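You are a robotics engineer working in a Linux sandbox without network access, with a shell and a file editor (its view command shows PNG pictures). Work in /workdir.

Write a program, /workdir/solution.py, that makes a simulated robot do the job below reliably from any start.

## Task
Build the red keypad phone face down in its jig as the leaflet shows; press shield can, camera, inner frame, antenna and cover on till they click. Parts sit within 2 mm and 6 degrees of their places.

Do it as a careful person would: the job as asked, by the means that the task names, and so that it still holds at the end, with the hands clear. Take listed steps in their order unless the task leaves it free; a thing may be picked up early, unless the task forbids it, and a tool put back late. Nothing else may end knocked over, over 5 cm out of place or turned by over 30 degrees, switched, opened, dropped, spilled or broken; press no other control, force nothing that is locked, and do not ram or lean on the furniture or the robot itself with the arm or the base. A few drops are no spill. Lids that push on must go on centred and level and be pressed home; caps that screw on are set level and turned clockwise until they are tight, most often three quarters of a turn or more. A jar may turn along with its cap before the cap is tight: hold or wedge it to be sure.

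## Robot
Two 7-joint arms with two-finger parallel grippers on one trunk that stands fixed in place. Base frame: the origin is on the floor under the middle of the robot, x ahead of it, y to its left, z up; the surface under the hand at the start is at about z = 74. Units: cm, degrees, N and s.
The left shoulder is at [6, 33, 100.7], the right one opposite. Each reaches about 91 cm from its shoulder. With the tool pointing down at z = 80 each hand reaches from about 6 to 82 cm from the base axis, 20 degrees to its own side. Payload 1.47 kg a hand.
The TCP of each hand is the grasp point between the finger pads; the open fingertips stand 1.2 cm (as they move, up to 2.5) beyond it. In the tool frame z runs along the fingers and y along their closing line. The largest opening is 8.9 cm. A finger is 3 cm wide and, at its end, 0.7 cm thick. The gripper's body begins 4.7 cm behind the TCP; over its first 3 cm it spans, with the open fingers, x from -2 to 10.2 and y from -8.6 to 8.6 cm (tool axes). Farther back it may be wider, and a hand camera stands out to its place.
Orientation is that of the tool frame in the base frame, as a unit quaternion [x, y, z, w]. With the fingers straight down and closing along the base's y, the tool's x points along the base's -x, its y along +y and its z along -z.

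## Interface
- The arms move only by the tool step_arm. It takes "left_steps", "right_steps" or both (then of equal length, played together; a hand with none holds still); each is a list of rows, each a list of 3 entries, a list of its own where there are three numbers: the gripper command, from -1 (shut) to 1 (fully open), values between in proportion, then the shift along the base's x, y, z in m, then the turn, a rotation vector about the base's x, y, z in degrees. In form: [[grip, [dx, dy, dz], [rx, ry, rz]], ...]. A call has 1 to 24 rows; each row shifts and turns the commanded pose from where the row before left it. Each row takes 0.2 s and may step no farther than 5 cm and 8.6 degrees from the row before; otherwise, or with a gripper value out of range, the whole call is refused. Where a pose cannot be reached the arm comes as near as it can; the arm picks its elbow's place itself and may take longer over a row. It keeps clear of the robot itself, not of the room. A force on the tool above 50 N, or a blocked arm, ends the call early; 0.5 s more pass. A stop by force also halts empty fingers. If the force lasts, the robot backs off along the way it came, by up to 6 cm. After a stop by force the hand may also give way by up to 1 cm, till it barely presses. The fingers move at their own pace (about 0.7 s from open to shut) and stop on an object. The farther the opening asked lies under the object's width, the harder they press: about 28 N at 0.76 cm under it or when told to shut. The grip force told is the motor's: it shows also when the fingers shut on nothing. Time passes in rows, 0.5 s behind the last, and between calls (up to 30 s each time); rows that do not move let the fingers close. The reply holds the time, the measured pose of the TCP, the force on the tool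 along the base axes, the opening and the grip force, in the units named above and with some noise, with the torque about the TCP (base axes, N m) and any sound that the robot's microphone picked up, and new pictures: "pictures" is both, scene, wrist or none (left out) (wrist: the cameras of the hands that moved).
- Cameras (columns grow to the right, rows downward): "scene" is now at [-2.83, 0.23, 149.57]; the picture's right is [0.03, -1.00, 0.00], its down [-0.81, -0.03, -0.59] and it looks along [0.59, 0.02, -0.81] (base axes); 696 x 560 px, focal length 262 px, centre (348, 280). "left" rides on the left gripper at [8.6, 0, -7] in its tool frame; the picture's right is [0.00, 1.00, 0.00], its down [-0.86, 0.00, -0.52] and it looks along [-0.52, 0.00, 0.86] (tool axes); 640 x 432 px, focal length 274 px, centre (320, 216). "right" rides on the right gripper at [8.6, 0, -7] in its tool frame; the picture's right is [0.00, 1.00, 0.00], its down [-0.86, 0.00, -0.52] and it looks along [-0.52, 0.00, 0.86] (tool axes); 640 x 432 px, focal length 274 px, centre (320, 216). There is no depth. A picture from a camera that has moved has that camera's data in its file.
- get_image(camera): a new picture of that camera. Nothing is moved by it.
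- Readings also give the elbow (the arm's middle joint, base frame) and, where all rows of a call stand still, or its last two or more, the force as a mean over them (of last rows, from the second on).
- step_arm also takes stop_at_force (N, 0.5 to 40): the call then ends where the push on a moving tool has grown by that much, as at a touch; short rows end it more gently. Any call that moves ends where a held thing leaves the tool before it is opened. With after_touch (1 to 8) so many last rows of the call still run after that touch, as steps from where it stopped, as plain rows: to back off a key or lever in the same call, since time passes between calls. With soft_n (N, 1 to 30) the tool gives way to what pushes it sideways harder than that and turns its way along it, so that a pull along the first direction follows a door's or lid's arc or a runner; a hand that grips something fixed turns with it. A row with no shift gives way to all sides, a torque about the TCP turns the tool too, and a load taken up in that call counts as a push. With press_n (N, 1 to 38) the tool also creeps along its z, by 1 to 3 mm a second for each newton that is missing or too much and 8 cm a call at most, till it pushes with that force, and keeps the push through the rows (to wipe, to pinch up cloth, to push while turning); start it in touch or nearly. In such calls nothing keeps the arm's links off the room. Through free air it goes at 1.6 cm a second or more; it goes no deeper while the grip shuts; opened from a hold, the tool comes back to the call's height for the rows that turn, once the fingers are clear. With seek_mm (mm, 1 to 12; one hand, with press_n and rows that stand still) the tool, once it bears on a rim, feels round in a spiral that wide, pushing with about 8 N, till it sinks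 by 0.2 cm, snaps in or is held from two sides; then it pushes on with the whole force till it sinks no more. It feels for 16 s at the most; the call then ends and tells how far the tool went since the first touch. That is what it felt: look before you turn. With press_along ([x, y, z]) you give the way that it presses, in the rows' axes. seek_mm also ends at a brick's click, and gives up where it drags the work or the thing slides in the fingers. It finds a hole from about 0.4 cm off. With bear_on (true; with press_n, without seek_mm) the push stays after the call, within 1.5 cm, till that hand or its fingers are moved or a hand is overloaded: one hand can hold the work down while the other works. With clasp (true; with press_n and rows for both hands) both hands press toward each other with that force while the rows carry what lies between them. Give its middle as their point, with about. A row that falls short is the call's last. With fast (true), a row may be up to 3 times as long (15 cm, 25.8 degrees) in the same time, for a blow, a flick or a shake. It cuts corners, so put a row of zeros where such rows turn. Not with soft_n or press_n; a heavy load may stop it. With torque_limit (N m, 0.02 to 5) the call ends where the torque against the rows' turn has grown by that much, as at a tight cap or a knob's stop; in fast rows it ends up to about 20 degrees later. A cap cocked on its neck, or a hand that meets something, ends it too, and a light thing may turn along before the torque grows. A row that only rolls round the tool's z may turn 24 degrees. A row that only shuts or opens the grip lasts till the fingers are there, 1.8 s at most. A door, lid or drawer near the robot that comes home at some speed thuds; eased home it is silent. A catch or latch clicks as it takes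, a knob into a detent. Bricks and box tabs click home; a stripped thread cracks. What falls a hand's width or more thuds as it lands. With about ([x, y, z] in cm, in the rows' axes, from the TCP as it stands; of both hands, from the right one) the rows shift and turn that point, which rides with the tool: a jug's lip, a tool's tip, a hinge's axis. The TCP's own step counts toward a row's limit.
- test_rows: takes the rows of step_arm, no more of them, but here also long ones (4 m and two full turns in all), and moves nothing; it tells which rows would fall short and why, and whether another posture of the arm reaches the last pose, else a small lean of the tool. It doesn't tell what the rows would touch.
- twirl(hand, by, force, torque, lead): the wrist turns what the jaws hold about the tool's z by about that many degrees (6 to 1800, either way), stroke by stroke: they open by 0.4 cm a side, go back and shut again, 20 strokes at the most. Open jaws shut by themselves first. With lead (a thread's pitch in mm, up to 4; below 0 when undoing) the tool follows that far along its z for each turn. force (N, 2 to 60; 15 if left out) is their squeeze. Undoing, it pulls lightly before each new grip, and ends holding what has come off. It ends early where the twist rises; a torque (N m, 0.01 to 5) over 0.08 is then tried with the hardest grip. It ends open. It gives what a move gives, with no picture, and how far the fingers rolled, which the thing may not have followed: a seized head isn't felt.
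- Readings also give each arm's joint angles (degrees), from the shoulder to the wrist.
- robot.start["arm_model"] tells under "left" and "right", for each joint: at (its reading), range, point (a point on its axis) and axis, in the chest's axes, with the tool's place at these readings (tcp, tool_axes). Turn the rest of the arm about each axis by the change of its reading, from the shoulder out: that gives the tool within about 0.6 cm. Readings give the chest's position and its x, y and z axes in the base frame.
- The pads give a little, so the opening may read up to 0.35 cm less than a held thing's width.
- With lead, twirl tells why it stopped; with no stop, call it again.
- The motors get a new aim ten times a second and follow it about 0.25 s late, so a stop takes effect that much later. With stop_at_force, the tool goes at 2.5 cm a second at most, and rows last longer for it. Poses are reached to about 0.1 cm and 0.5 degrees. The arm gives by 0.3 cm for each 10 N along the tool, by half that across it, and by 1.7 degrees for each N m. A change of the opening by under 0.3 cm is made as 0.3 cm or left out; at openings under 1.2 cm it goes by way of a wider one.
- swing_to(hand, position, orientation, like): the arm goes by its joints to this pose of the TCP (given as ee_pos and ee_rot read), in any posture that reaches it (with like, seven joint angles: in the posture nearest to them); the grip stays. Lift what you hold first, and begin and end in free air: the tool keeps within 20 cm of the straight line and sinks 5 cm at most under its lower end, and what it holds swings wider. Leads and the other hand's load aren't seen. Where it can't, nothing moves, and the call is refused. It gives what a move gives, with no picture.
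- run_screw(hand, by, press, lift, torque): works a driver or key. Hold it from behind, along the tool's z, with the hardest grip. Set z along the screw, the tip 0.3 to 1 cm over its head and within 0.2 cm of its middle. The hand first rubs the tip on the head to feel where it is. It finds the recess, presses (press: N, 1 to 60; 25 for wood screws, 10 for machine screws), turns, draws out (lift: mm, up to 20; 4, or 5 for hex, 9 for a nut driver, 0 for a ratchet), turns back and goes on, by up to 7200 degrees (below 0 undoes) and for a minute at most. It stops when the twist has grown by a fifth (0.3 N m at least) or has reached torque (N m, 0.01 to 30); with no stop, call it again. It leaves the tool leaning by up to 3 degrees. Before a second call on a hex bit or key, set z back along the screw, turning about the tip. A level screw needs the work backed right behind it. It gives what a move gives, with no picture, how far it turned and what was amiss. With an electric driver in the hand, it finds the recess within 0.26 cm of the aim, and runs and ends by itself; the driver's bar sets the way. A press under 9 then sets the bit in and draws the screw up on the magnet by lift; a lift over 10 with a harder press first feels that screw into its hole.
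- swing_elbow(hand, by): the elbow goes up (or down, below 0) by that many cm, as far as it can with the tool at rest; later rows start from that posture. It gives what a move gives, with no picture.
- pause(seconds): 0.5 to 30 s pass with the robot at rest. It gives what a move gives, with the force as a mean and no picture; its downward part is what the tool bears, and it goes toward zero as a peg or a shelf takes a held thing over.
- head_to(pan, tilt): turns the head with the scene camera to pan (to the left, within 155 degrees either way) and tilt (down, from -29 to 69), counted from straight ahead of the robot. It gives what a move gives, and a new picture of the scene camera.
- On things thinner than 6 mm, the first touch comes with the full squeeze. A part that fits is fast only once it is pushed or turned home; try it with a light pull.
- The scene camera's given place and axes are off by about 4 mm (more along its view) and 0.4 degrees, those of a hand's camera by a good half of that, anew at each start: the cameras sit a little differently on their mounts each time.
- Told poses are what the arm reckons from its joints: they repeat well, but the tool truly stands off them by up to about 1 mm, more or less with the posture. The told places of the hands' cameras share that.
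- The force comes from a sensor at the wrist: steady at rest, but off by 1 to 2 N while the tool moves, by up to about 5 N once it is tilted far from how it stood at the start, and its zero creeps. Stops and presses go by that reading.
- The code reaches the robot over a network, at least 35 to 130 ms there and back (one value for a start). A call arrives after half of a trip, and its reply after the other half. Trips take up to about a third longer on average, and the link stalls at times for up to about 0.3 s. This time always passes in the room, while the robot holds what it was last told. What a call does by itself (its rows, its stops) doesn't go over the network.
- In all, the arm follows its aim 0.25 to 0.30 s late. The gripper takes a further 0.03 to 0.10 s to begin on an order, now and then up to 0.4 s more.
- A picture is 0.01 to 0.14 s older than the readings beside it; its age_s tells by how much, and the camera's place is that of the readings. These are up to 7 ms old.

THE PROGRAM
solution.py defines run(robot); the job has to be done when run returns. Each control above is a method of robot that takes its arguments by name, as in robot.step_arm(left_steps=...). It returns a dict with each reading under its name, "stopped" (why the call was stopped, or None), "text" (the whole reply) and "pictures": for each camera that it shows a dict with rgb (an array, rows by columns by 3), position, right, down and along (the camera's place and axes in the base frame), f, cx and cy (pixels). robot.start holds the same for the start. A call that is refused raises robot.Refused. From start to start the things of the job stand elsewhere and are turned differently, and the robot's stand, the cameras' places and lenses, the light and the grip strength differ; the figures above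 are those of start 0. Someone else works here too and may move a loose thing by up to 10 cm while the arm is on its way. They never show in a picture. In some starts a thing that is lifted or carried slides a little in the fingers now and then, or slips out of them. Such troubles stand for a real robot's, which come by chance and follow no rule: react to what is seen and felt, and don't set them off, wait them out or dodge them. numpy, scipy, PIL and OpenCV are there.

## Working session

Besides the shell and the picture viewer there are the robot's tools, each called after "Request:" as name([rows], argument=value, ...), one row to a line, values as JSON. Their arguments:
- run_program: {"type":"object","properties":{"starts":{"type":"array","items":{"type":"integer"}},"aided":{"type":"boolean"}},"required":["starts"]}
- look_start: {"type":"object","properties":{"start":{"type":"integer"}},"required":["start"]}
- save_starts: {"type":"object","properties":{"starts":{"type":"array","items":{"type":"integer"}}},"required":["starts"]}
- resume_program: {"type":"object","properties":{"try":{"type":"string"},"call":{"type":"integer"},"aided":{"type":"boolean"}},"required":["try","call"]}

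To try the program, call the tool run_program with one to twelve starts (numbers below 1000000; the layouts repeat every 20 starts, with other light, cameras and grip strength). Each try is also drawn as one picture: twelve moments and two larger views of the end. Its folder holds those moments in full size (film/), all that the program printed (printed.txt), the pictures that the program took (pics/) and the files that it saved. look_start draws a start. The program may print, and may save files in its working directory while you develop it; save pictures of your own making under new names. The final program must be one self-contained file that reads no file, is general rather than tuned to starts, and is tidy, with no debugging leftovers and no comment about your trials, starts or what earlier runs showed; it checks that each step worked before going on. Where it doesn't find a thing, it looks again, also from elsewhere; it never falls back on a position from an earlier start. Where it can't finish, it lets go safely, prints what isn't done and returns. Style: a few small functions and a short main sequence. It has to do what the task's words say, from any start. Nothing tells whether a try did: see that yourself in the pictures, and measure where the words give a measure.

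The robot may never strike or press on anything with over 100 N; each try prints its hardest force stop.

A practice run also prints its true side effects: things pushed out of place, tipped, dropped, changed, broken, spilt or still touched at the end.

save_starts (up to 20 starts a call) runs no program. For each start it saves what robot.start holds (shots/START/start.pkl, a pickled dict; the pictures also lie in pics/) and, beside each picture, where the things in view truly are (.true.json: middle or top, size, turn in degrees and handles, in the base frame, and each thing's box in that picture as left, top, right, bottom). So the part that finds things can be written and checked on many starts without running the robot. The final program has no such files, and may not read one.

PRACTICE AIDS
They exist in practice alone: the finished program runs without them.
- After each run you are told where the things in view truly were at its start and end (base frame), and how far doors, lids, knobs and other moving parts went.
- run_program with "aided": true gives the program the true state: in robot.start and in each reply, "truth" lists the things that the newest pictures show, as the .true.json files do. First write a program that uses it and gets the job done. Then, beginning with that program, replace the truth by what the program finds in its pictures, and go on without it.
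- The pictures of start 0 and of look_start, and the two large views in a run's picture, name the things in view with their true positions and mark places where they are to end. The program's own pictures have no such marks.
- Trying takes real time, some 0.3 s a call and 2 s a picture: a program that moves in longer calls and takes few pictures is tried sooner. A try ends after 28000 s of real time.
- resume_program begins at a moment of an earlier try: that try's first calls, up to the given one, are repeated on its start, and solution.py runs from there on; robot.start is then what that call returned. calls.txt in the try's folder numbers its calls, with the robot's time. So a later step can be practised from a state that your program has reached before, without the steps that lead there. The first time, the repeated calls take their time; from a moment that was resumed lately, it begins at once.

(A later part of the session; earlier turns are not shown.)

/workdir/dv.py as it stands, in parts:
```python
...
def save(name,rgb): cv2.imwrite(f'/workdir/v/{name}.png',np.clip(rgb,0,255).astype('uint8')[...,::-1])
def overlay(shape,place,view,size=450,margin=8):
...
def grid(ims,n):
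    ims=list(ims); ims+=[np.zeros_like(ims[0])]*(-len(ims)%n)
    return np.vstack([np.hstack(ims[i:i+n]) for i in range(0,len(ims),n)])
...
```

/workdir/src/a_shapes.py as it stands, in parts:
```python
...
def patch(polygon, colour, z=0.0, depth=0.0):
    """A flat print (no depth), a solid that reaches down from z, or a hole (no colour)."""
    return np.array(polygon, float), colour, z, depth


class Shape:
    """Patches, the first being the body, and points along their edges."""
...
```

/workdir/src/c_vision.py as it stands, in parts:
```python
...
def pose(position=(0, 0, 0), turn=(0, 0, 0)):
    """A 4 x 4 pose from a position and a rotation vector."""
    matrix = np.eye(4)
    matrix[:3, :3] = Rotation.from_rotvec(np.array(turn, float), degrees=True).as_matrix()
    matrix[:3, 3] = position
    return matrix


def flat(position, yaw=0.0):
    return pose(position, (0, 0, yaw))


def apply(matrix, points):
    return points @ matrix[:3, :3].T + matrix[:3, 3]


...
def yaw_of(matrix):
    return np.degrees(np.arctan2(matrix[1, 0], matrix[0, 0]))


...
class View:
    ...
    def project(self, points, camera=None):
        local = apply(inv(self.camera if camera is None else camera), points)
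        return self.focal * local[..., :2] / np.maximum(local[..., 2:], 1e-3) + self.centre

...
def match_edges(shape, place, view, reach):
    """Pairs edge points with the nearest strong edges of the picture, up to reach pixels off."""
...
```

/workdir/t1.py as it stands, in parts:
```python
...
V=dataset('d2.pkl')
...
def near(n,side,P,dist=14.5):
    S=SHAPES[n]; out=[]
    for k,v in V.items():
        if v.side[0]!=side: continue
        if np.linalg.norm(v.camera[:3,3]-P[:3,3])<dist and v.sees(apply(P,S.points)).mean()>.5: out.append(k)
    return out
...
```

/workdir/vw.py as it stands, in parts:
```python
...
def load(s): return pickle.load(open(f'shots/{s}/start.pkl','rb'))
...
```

View /workdir/v/a.png

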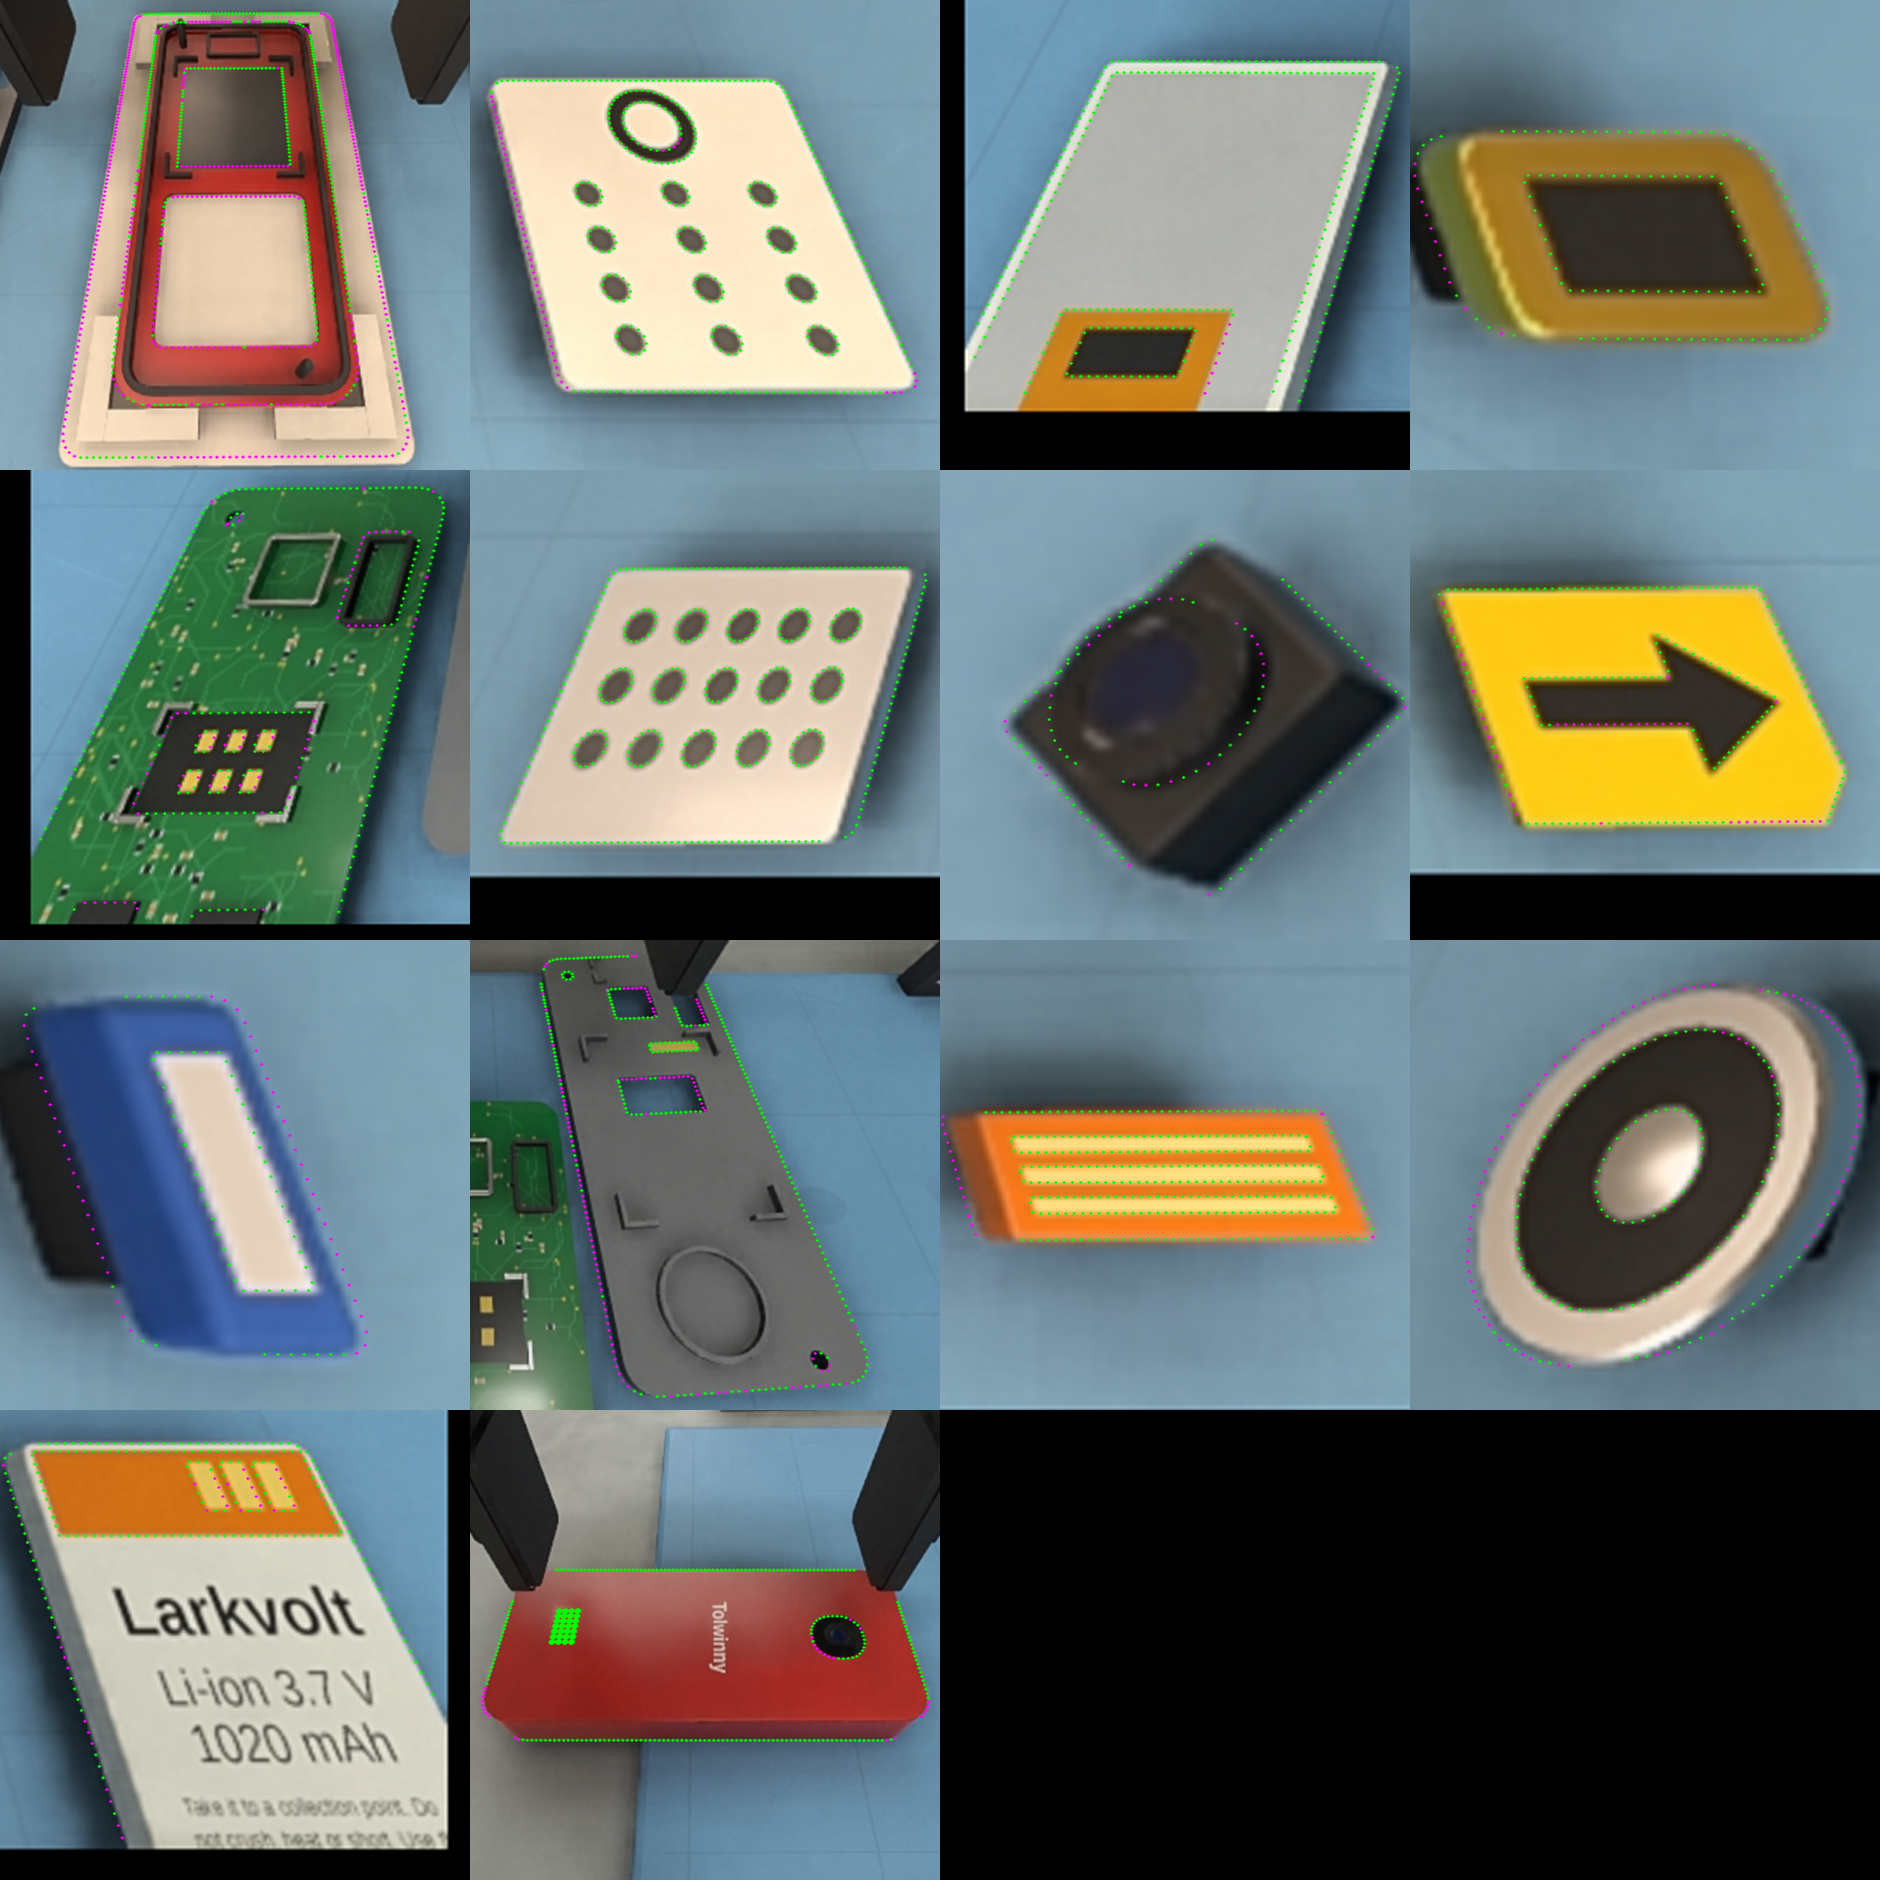

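View /workdir/start0/pics/000_scene.png

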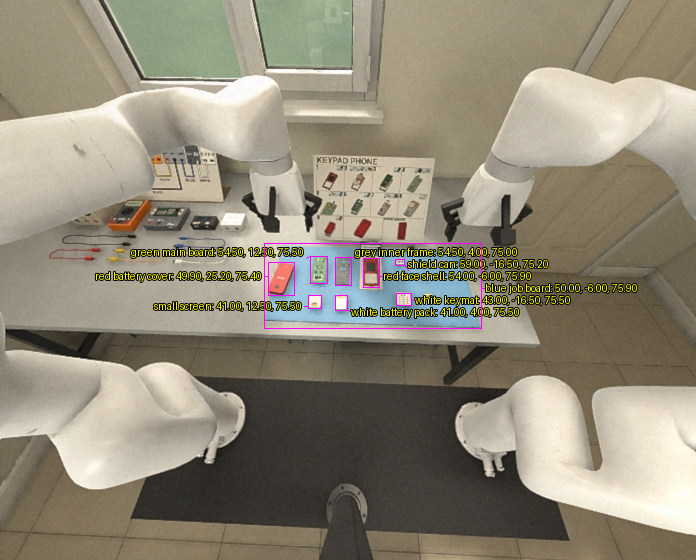

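```bash
cd /workdir; cat > ref.py <<'E'
from dv import *
import sys
def refine(S,P,views,groups=None,iters=(3,2.5,2,1.5,1.5),prior=(.1,.1,.1,.1,.1,.2),fixz=()):
    """per-patch dx,dy,dz,gx,gy,ddepth"""
    import copy
    S=copy.deepcopy(S); p0=S.points.copy(); d0=S.depths.copy()
    idx=S.index.astype(int); 
    if groups: idx=np.array([groups.get(i,i) for i in idx])
    ids=sorted(set(idx)); col={k:i for i,k in enumerate(ids)}; ci=np.array([col[i] for i in idx])
    n=len(ids); x=np.zeros(6*n+4+3*len(views))
    sig=np.r_[np.tile(prior,n),.3,.3,.3,2,[.008]*3*len(views)]
    sig[:3]=1e-4
    for k in fixz: sig[6*col[k]+2]=1e-4
    cams=[v.camera for v in views]
    def state(x):
        q=x[:6*n].reshape(n,6)[ci]
        pts=p0+q[:,:3]+np.c_[q[:,3:5]*S.normals[:,:2],0*q[:,0]]
        dep=np.where(d0>0,np.maximum(d0+q[:,5],1e-3),0)
        return pts,dep,P@flat(x[6*n:6*n+3],x[6*n+3]),[pose(s)@c for s,c in zip(x[6*n+4:].reshape(-1,3),cams)]
    for reach in iters:
        S.points,S.depths,Q,cs=state(x)
        for v,c in zip(views,cs): v.camera=c
        M=[match_edges(S,Q,v,reach) for v in views]
        walls=[m[0][:,2]<S.points[m[4],2]-1e-6 for m in M]
        def res(x):
            pts,dep,Q,cs=state(x); out=[]
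            for v,c,m,w in zip(views,cs,M,walls):
                p=pts[m[4]].copy(); p[:,2]-=dep[m[4]]*w
                out.append(((v.project(apply(Q,p),c)-m[1])*m[2]).sum(1))
            return np.concatenate(out)
        r=res(x); J=np.array([res(x+1e-3*e*sig)-r for e in np.eye(len(x))]).T/1e-3
        w0=np.concatenate([m[3] for m in M]); st=np.zeros(len(x))
        for _ in range(6):
            w=w0/(1+((r+J@st)/(.25*reach))**2)/.36
            H=J.T*w@J+np.eye(len(x)); st=-np.linalg.solve(H,J.T*w@r+x/sig)
        x=x+st*sig
    for v,c in zip(views,cams): v.camera=c
    sd=np.sqrt(np.diag(np.linalg.inv(H)))*sig
    S.points,S.depths,Q,cs=state(x); r=res(x); allidx=np.concatenate([idx[m[4]] for m in M])
    for k in ids:
        poly,colr,z,dep=S.patches[k]; c=(poly.max(0)+poly.min(0))/2; sz=np.ptp(poly,axis=0); q=x[6*col[k]:6*col[k]+6]; s=sd[6*col[k]:6*col[k]+6]
        m=allidx==k
        print('  %2d c=(%.3f,%.3f) size=(%.3f,%.3f) z=%.3f depth=%.3f | sd %s agree %.2f'%(k,*(c+q[:2]),*(sz+2*q[3:5]),z+q[2],dep+q[5]*(dep>0),s.round(3),((abs(r[m])<.7)&(w0[m]>.1)).mean()))
    print('  pose',Q[:3,3],yaw_of(Q))
    return S,Q
if __name__=='__main__':
    from t1 import *
    PS=pickle.load(open('poses2.pkl','rb'))
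    GR={'keymat':{i:3 for i in range(3,15)},'main board':{i:2 for i in range(2,8)},'shield can':{i:1 for i in range(1,16)},'antenna':{2:1,3:1},'cover':{i:2 for i in range(2,40)},'battery':{3:2,4:2}}
    for n in (sys.argv[1:] or G):
        ks=near(n,G[n][2],PS[n]); print(n,len(ks))
        refine(SHAPES[n],PS[n],[V[k] for k in ks],GR.get(n))
E
python ref.py
```

```text
jig 14
   0 c=(-0.000,0.000) size=(14.768,7.751) z=-0.160 depth=0.093 | sd [0.    0.    0.    0.003 0.002 0.04 ] agree 0.87
   1 c=(-0.002,-0.003) size=(12.578,5.583) z=0.272 depth=0.364 | sd [0.002 0.001 0.003 0.003 0.002 0.013] agree 0.83
   2 c=(2.103,0.001) size=(4.196,3.395) z=0.059 depth=0.000 | sd [0.002 0.001 0.002 0.001 0.001 0.2  ] agree 0.97
   3 c=(-2.901,0.000) size=(4.194,4.073) z=0.007 depth=0.126 | sd [0.002 0.001 0.004 0.002 0.002 0.005] agree 0.98
  pose [48.946 -6.026 75.266] 0.015214945464948827
keymat 7
   0 c=(0.000,0.000) size=(4.582,4.478) z=-0.000 depth=0.297 | sd [0.    0.    0.    0.002 0.002 0.004] agree 0.99
   1 c=(1.487,-0.001) size=(1.252,1.266) z=0.003 depth=0.000 | sd [0.003 0.003 0.004 0.002 0.002 0.2  ] agree 1.00
   2 c=(1.487,-0.001) size=(0.803,0.821) z=0.003 depth=0.000 | sd [0.004 0.003 0.005 0.003 0.003 0.2  ] agree 1.00
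   3 c=(0.368,-1.250) size=(0.369,0.360) z=0.001 depth=0.000 | sd [0.002 0.002 0.003 0.001 0.001 0.2  ] agree 1.00
  pose [ 37.951 -16.531  75.701] -0.014794069928614232
screen 4
   0 c=(-0.000,0.000) size=(4.607,3.801) z=-0.000 depth=0.311 | sd [0.    0.    0.    0.004 0.002 0.01 ] agree 1.00
   1 c=(0.003,-0.001) size=(4.290,3.499) z=0.022 depth=0.000 | sd [0.004 0.002 0.006 0.003 0.002 0.2  ] agree 0.93
   2 c=(-1.322,-0.000) size=(1.637,1.965) z=0.023 depth=0.000 | sd [0.004 0.002 0.006 0.002 0.002 0.2  ] agree 1.00
   3 c=(-0.902,0.000) size=(0.442,1.266) z=0.024 depth=0.000 | sd [0.004 0.003 0.006 0.002 0.003 0.2  ] agree 1.00
  pose [35.977 12.514 75.656] 0.027834711484263988
earpiece 12
   0 c=(0.000,0.000) size=(0.893,1.589) z=-0.000 depth=0.335 | sd [0.    0.    0.    0.001 0.002 0.005] agree 0.93
   1 c=(-0.002,-0.001) size=(0.495,0.992) z=0.025 depth=0.000 | sd [0.001 0.002 0.003 0.001 0.002 0.2  ] agree 1.00
  pose [ 46.957 -24.522  75.55 ] -0.2210700161599584
main board 10
   0 c=(-0.000,-0.000) size=(12.001,5.006) z=-0.000 depth=0.081 | sd [0.    0.    0.    0.004 0.002 0.007] agree 0.84
   1 c=(0.802,-0.006) size=(1.506,2.513) z=0.000 depth=0.000 | sd [0.004 0.003 0.005 0.002 0.003 0.2  ] agree 0.76
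   2 c=(0.501,-0.506) size=(0.314,0.259) z=0.002 depth=0.000 | sd [0.004 0.002 0.004 0.002 0.002 0.2  ] agree 1.00
   8 c=(-1.543,0.946) size=(0.900,0.902) z=0.097 depth=0.085 | sd [0.004 0.003 0.006 0.003 0.003 0.008] agree 1.00
   9 c=(-1.491,-0.899) size=(0.602,1.000) z=0.094 depth=0.080 | sd [0.004 0.003 0.006 0.003 0.003 0.009] agree 0.97
  10 c=(3.907,-1.698) size=(1.785,0.988) z=0.223 depth=0.208 | sd [0.006 0.003 0.008 0.005 0.003 0.011] agree 0.90
  11 c=(-3.799,-0.006) size=(2.308,3.112) z=0.011 depth=0.000 | sd [0.004 0.002 0.004 0.002 0.002 0.2  ] agree 0.98
  12 c=(-3.843,0.547) size=(1.103,1.108) z=0.102 depth=0.086 | sd [0.004 0.003 0.008 0.003 0.003 0.01 ] agree 1.00
  13 c=(-3.844,-0.650) size=(0.903,0.708) z=0.096 depth=0.080 | sd [0.004 0.003 0.007 0.003 0.003 0.01 ] agree 0.98
  14 c=(5.344,1.804) size=(0.255,0.336) z=0.002 depth=0.129 | sd [0.014 0.009 0.016 0.014 0.01  0.025] agree 0.84
  15 c=(-5.595,-1.504) size=(0.330,0.334) z=0.008 depth=0.120 | sd [0.015 0.011 0.033 0.009 0.008 0.2  ] agree 0.75
  pose [49.475 12.523 75.439] 0.01211078600155726
shield can 9
   0 c=(0.000,-0.000) size=(2.201,2.997) z=-0.000 depth=0.292 | sd [0.    0.    0.    0.001 0.001 0.004] agree 0.95
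   1 c=(-0.401,-1.000) size=(0.280,0.280) z=0.006 depth=0.000 | sd [0.001 0.001 0.002 0.001 0.001 0.2  ] agree 1.00
  pose [ 53.95  -16.534  75.313] -0.01931514448732793
camera 5
   0 c=(-0.000,0.000) size=(1.184,1.182) z=0.000 depth=0.568 | sd [0.    0.    0.    0.003 0.002 0.012] agree 0.95
   1 c=(0.003,-0.002) size=(0.908,0.904) z=0.283 depth=0.262 | sd [0.004 0.004 0.011 0.006 0.005 0.02 ] agree 0.70
  pose [33.662 -8.949 75.124] 53.20116628101002
sim card 10
   0 c=(0.000,0.000) size=(1.512,2.513) z=-0.000 depth=0.001 | sd [0.    0.    0.    0.001 0.002 0.01 ] agree 0.99
   1 c=(-0.004,-0.062) size=(0.909,1.883) z=0.000 depth=0.000 | sd [0.001 0.002 0.003 0.001 0.002 0.2  ] agree 1.00
  pose [ 39.447 -25.024  75.322] -0.00844021147035763
motor 11
   0 c=(0.000,-0.000) size=(1.501,0.707) z=-0.000 depth=0.517 | sd [0.    0.    0.    0.002 0.002 0.005] agree 0.97
   1 c=(-0.002,0.001) size=(1.005,0.365) z=0.079 depth=0.000 | sd [0.003 0.002 0.004 0.002 0.001 0.2  ] agree 1.00
  pose [ 53.953 -24.53   75.8  ] -0.02695579732386726
inner frame 8
   0 c=(-0.000,-0.000) size=(12.101,5.098) z=0.000 depth=0.463 | sd [0.    0.    0.    0.005 0.002 0.007] agree 0.93
   1 c=(4.102,-0.004) size=(1.270,1.267) z=-0.008 depth=0.008 | sd [0.007 0.003 0.008 0.006 0.004 0.011] agree 0.99
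   2 c=(3.899,-1.702) size=(1.627,0.820) z=0.002 depth=0.020 | sd [0.008 0.003 0.008 0.007 0.003 0.01 ] agree 0.91
   3 c=(0.804,-0.003) size=(1.121,2.123) z=-0.003 depth=0.010 | sd [0.005 0.003 0.006 0.003 0.003 0.007] agree 1.00
   4 c=(2.354,-0.804) size=(0.308,1.410) z=-0.003 depth=0.000 | sd [0.007 0.006 0.006 0.003 0.006 0.2  ] agree 1.00
   5 c=(5.305,1.795) size=(0.334,0.336) z=-0.015 depth=0.000 | sd [0.013 0.007 0.01  0.01  0.008 0.2  ] agree 1.00
   6 c=(-5.599,-1.502) size=(0.353,0.351) z=0.001 depth=0.000 | sd [0.007 0.006 0.008 0.005 0.006 0.2  ] agree 1.00
  pose [55.073  6.982 75.103] 3.3245636079729306
antenna 7
   0 c=(-0.000,0.000) size=(0.796,2.581) z=-0.000 depth=0.414 | sd [0.    0.    0.    0.001 0.002 0.004] agree 1.00
   1 c=(-0.189,-0.001) size=(0.101,2.191) z=0.023 depth=0.000 | sd [0.001 0.003 0.003 0.001 0.003 0.2  ] agree 1.00
  pose [ 53.943 -32.023  75.665] -0.015735763387219902
loudspeaker 9
   0 c=(0.000,0.000) size=(1.914,1.914) z=-0.000 depth=0.479 | sd [0.    0.    0.    0.002 0.002 0.006] agree 0.87
   1 c=(-0.000,-0.000) size=(1.495,1.494) z=0.001 depth=0.000 | sd [0.002 0.002 0.003 0.001 0.001 0.2  ] agree 1.00
   2 c=(-0.000,-0.000) size=(0.603,0.600) z=0.011 depth=0.000 | sd [0.002 0.002 0.004 0.002 0.002 0.2  ] agree 1.00
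  pose [ 46.955 -16.528  75.663] 0.5688983123459027
battery 7
   0 c=(0.000,0.000) size=(5.176,3.576) z=-0.000 depth=0.462 | sd [0.    0.    0.    0.004 0.002 0.006] agree 1.00
   1 c=(1.985,-0.003) size=(1.004,3.390) z=0.021 depth=0.000 | sd [0.004 0.003 0.004 0.001 0.002 0.2  ] agree 0.96
   2 c=(2.063,-0.342) size=(0.553,0.284) z=0.024 depth=0.000 | sd [0.004 0.003 0.004 0.002 0.002 0.2  ] agree 1.00
  pose [35.992  4.019 75.811] 0.0022284222097020195
cover 6
   0 c=(0.000,-0.000) size=(12.575,5.581) z=-0.000 depth=1.486 | sd [0.    0.    0.    0.005 0.002 0.014] agree 0.96
   1 c=(4.101,-0.002) size=(1.602,1.596) z=0.042 depth=0.000 | sd [0.005 0.003 0.005 0.003 0.003 0.2  ] agree 1.00
   2 c=(-4.703,-0.191) size=(0.109,0.111) z=0.036 depth=0.000 | sd [0.003 0.002 0.004 0.001 0.001 0.2  ] agree 1.00
  pose [46.366 26.009 76.094] -90.14987031001327
```

```bash
cd /workdir; cat > og2.py <<'E'
from t1 import *
PS=pickle.load(open('poses2.pkl','rb'))
def ortho(view,P,u0,u1,v0,v1,z,s=110):
    u,v=np.meshgrid(np.arange(u0,u1,1/s),np.arange(v1,v0,-1/s))
    px=view.project(apply(P,np.dstack([u,v,0*u+z]))).astype('f4')
    im=cv2.remap(view.rgb,px[...,0],px[...,1],cv2.INTER_CUBIC)
    im=np.clip(255*(np.clip(im,0,255)/255)**.7,0,255).astype('uint8').copy()
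    for a in np.arange(np.ceil(u0*2)/2,u1,.5):
        x=int((a-u0)*s); cv2.line(im,(x,0),(x,8),(0,255,255),1); cv2.putText(im,'%g'%a,(x-8,20),0,.35,(255,255,0))
    for a in np.arange(np.ceil(v0*2)/2,v1,.5):
        y=int((v1-a)*s); cv2.line(im,(0,y),(8,y),(0,255,255),1); cv2.putText(im,'%g'%a,(10,y+4),0,.35,(255,255,0))
    return im
if __name__=='__main__':
    P=flat((48.946,-6.026,75.266))
    save('a',np.vstack([ortho(V[k],P,-7.6,7.6,-4,4,.15,100) for k in ('shellB_r_0_30_4.5','shellB_r_-90_30_5')]))
    save('b',np.vstack([ortho(V['boardB_l_-90_30_5'],PS['main board'],-6.5,6.5,-2.8,2.8,.1,120),ortho(V['frameB_l_-90_30_5'],PS['inner frame'],-6.5,6.5,-2.8,2.8,.1,120)]))
E
python og2.py
```

```text
(no output)
```

View /workdir/v/a.png

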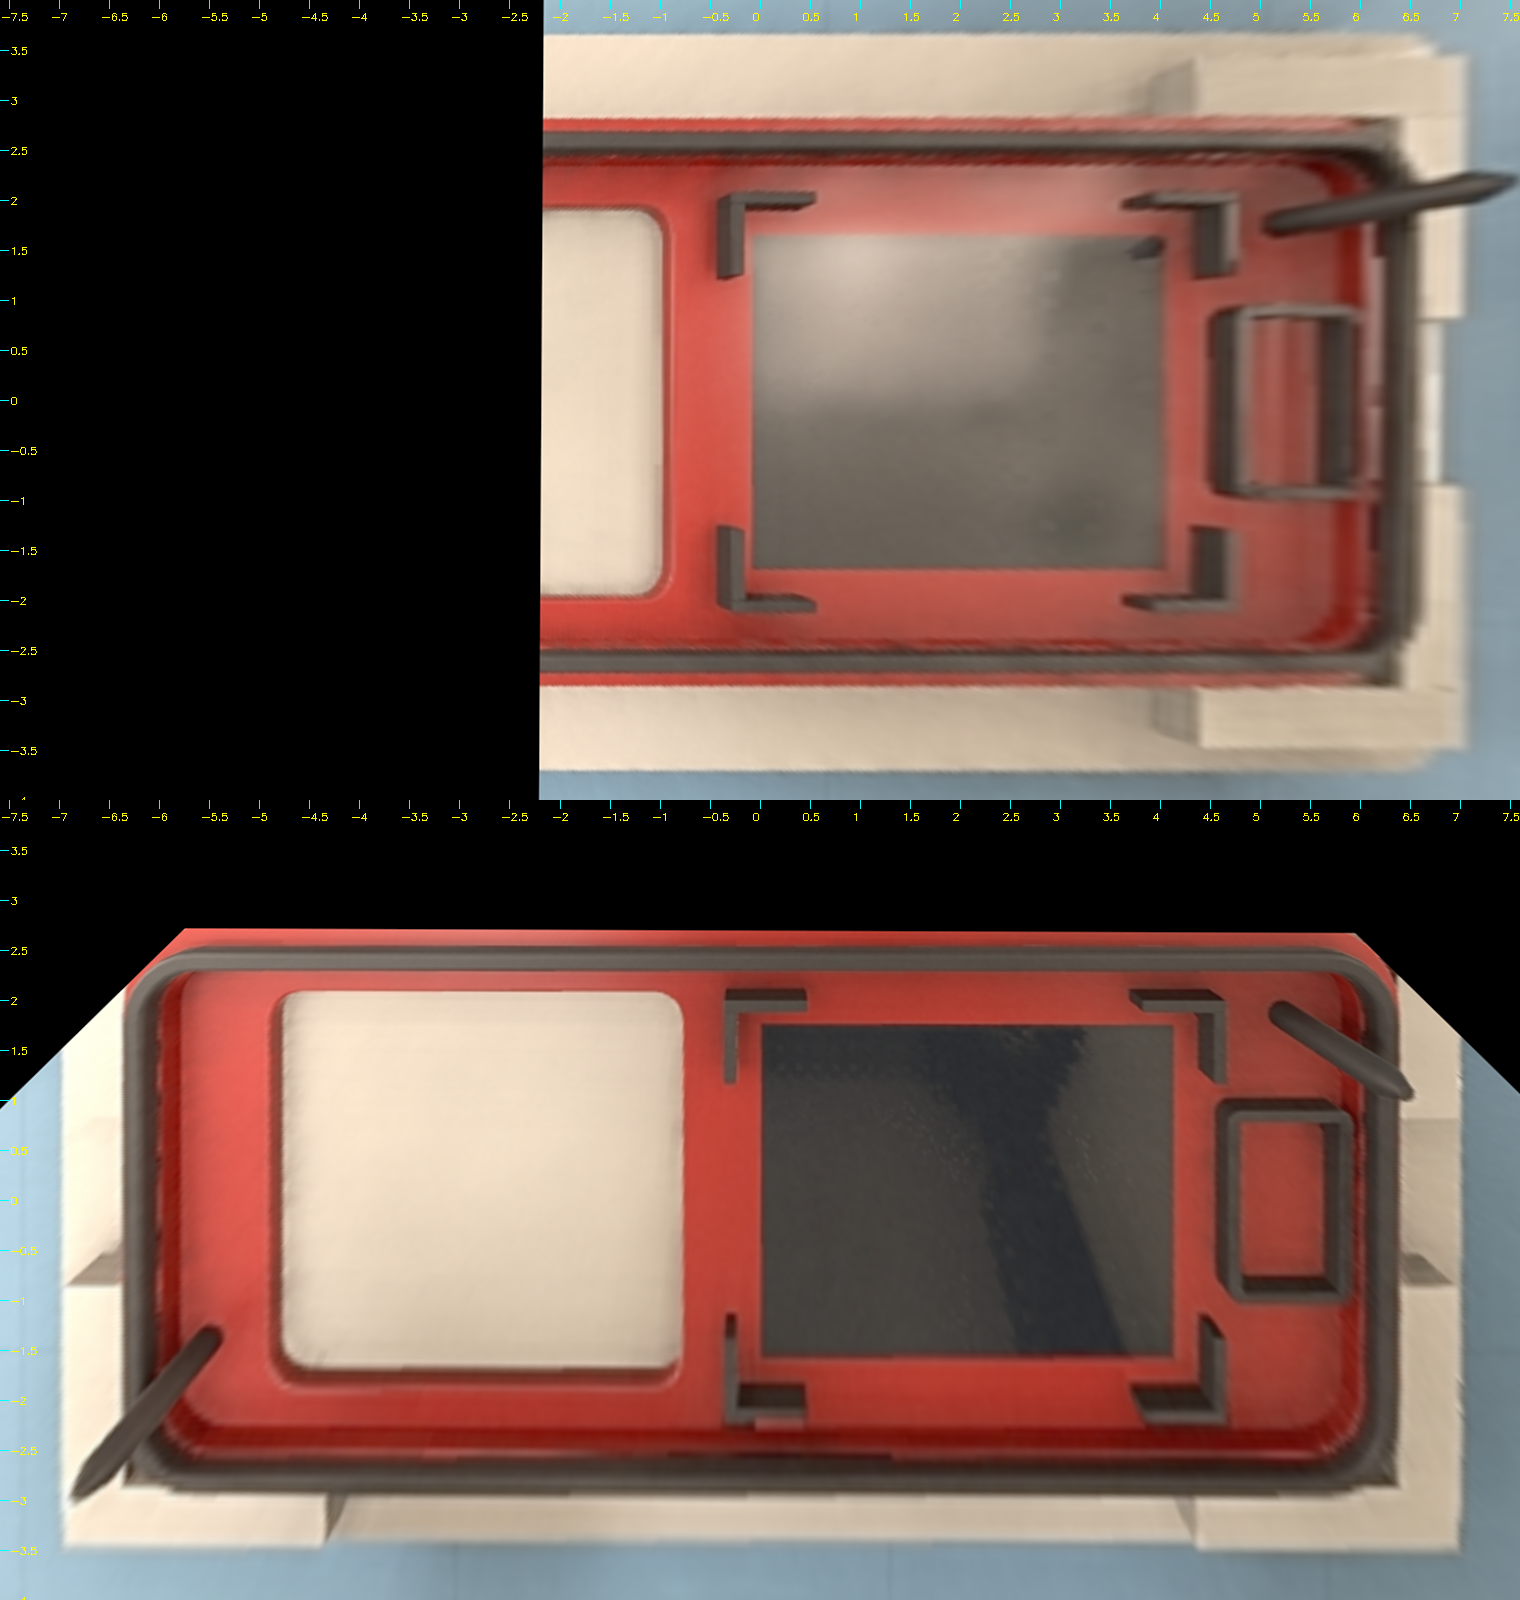

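View /workdir/v/b.png

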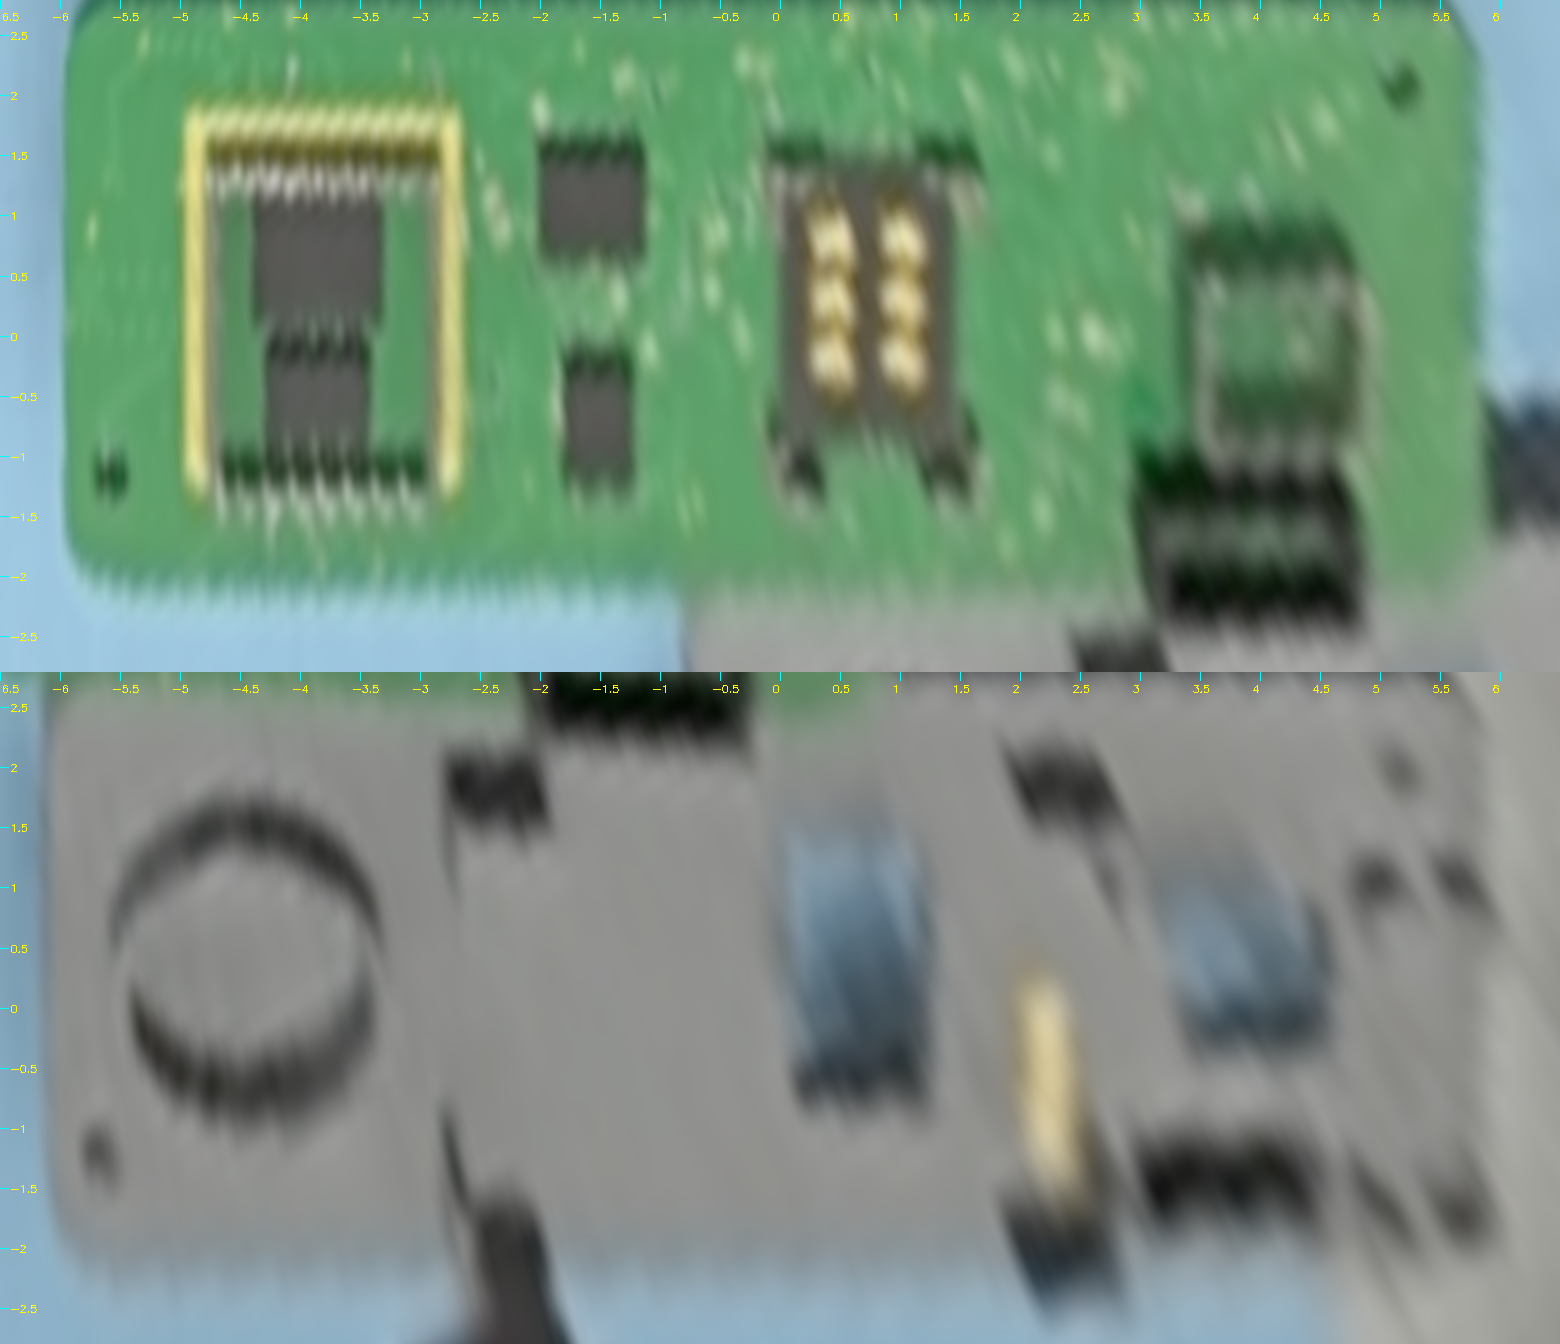

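```bash
cd /workdir; cat > ref2.py <<'E'
from ref import *
from t1 import *
PS=pickle.load(open('poses2.pkl','rb'))
def ring(x,y,l,w,t,z,r=0.0,col=BLACK):
    return [patch(box(x,y,l+2*t,w+2*t,r+t if r else 0),col,z,z),patch(box(x,y,l,w,r),None,z,z)]
def only(S,k,f):
    keep=~np.isin(S.index,k)|f(S.points)
    for a in ('points','normals','depths','index','tones'): setattr(S,a,getattr(S,a)[keep])
jig=Shape(patch(box(0,0,14.8,7.8,.5),WHITE,-.1,.1),patch(box(0,0,12.58,5.58,.8),RED,.33,.36),patch(box(2.1,0,4.2,3.4),BLACK,.06),patch(box(-2.9,0,4.2,4.08,.3),None,0,.12),
  *ring(5.2,0,.98,1.68,.12,.25,.1),*ring(2.1,0,4.68,3.88,.12,.2),patch(box(0,0,12.3,5.3,.65),BLACK,.55,.001),patch(box(0,0,12.0,5.0,.5),None,.55,.001))
only(jig,[6,7],lambda p:(abs(p[:,0]-2.1)>1.8)&(abs(p[:,1])>1.4))
ks=near('jig','r',PS['jig']); P=flat((48.946,-6.026,75.266))
S,Q=refine(jig,P,[V[k] for k in ks],iters=(2,2,2,1.5,1.5,1.5))
ims=[overlay(S,Q,V[k],900) for k in ('shellB_r_-90_30_5','shellB_r_0_0_0')]
b=SHAPES['main board'].patches
board=Shape(*b[:2],*b[11:12],*ring(4.1,0,1.28,1.28,.1,.25,.05),*ring(3.9,-1.7,1.58,.78,.1,.22,.05),*ring(.8,0,1.58,2.58,.1,.15),*ring(-3.8,0,1.85,2.65,.1,.2))
only(board,[7,8],lambda p:(abs(p[:,0]-.8)>.45)&(abs(p[:,1])>.95))
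ks=near('main board','l',PS['main board']); S,Q=refine(board,PS['main board'],[V[k] for k in ks],iters=(2,2,2,1.5,1.5,1.5))
ims+=[overlay(S,Q,V[k],900) for k in ('boardB_l_0_30_4.5',)]
b=SHAPES['inner frame'].patches
fr=Shape(*b[:5],*ring(-4.4,.4,2.0,2.0,.12,.2,1.0),*ring(0.05,0,5.28,3.68,.12,.25),*ring(5.4,-.35,.88,2.68,.1,.2))
only(fr,[7,8],lambda p:(abs(p[:,0]-.05)>2.1)&(abs(p[:,1])>1.3)); only(fr,[9,10],lambda p:(abs(p[:,0]-5.4)>.2)&(abs(p[:,1]+.35)>1.0))
ks=near('inner frame','l',PS['inner frame']); S,Q=refine(fr,PS['inner frame'],[V[k] for k in ks],iters=(2,2,2,1.5,1.5,1.5))
ims+=[overlay(S,Q,V[k],900) for k in ('frameB_l_0_30_4.5',)]
save('a',grid(ims,2))
E
python ref2.py
```

```text
   0 c=(-0.000,-0.000) size=(14.767,7.751) z=-0.100 depth=0.110 | sd [0.    0.    0.    0.003 0.002 0.035] agree 0.88
   1 c=(-0.002,-0.003) size=(12.578,5.583) z=0.331 depth=0.374 | sd [0.002 0.001 0.003 0.003 0.002 0.012] agree 0.83
   3 c=(-2.902,0.001) size=(4.195,4.153) z=0.064 depth=0.125 | sd [0.002 0.001 0.004 0.002 0.002 0.005] agree 0.97
   4 c=(5.225,0.003) size=(1.229,1.934) z=0.298 depth=0.169 | sd [0.004 0.002 0.005 0.003 0.002 0.007] agree 0.93
   5 c=(5.223,0.002) size=(0.984,1.688) z=0.299 depth=0.165 | sd [0.003 0.002 0.005 0.003 0.002 0.007] agree 0.90
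   6 c=(2.101,0.001) size=(4.927,4.130) z=0.339 depth=0.219 | sd [0.003 0.002 0.005 0.003 0.002 0.008] agree 0.92
   7 c=(2.104,0.002) size=(4.684,3.893) z=0.322 depth=0.193 | sd [0.003 0.002 0.006 0.003 0.003 0.008] agree 0.94
   8 c=(-0.002,-0.003) size=(12.580,5.583) z=0.331 depth=0.001 | sd [0.002 0.001 0.002 0.003 0.002 0.2  ] agree 0.82
   9 c=(0.001,-0.002) size=(11.813,4.816) z=0.822 depth=0.337 | sd [0.002 0.001 0.004 0.003 0.001 0.005] agree 0.86
  pose [48.947 -6.026 75.206] 0.01578311987891399
   0 c=(-0.000,0.000) size=(12.015,5.007) z=-0.000 depth=0.012 | sd [0.    0.    0.    0.004 0.002 0.006] agree 0.91
   2 c=(-3.793,-0.005) size=(2.306,3.113) z=0.010 depth=0.000 | sd [0.004 0.002 0.004 0.002 0.002 0.2  ] agree 0.98
   3 c=(4.115,0.001) size=(1.446,1.437) z=0.253 depth=0.249 | sd [0.006 0.003 0.008 0.005 0.003 0.011] agree 0.88
   4 c=(4.122,0.000) size=(1.291,1.280) z=0.280 depth=0.304 | sd [0.006 0.003 0.007 0.006 0.003 0.01 ] agree 0.89
   5 c=(3.915,-1.698) size=(1.786,0.991) z=0.221 depth=0.206 | sd [0.006 0.003 0.008 0.006 0.003 0.011] agree 0.92
   6 c=(3.912,-1.696) size=(1.589,0.788) z=0.221 depth=0.209 | sd [0.007 0.003 0.009 0.007 0.004 0.014] agree 0.89
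   7 c=(0.825,-0.001) size=(1.764,2.768) z=0.160 depth=0.161 | sd [0.005 0.003 0.006 0.004 0.003 0.009] agree 0.92
   8 c=(0.830,0.003) size=(1.548,2.538) z=0.172 depth=0.175 | sd [0.005 0.004 0.008 0.005 0.004 0.012] agree 0.80
   9 c=(-3.815,-0.006) size=(1.976,2.800) z=0.182 depth=0.185 | sd [0.004 0.003 0.005 0.002 0.003 0.007] agree 0.83
  10 c=(-3.833,-0.000) size=(1.855,2.721) z=0.164 depth=0.018 | sd [0.004 0.002 0.006 0.002 0.002 0.008] agree 0.95
  pose [49.468 12.523 75.44 ] 0.005118410270667372
   0 c=(-0.000,0.000) size=(12.100,5.098) z=0.000 depth=0.463 | sd [0.    0.    0.    0.005 0.002 0.007] agree 0.93
   1 c=(4.103,-0.003) size=(1.269,1.267) z=-0.008 depth=0.008 | sd [0.007 0.003 0.008 0.006 0.004 0.011] agree 0.99
   2 c=(3.899,-1.702) size=(1.627,0.820) z=0.002 depth=0.019 | sd [0.008 0.003 0.008 0.007 0.003 0.01 ] agree 0.90
   3 c=(0.804,-0.003) size=(1.121,2.123) z=-0.004 depth=0.009 | sd [0.005 0.003 0.006 0.003 0.003 0.007] agree 1.00
   5 c=(-4.349,0.383) size=(2.187,2.168) z=0.159 depth=0.247 | sd [0.005 0.003 0.006 0.004 0.005 0.011] agree 0.66
   6 c=(-4.399,0.396) size=(1.920,1.920) z=0.223 depth=0.224 | sd [0.005 0.003 0.009 0.004 0.004 0.011] agree 0.88
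   7 c=(0.070,-0.011) size=(5.449,3.813) z=0.167 depth=0.256 | sd [0.006 0.003 0.007 0.005 0.004 0.011] agree 0.76
   8 c=(0.047,-0.001) size=(5.156,3.660) z=0.289 depth=0.300 | sd [0.006 0.003 0.008 0.005 0.004 0.013] agree 0.73
   9 c=(5.377,-0.425) size=(1.004,2.817) z=0.093 depth=0.106 | sd [0.012 0.007 0.011 0.012 0.007 0.018] agree 0.76
  10 c=(5.355,-0.363) size=(0.822,2.620) z=0.129 depth=0.138 | sd [0.013 0.008 0.013 0.012 0.009 0.019] agree 0.85
  pose [55.073  6.982 75.102] 3.318961353862038
```

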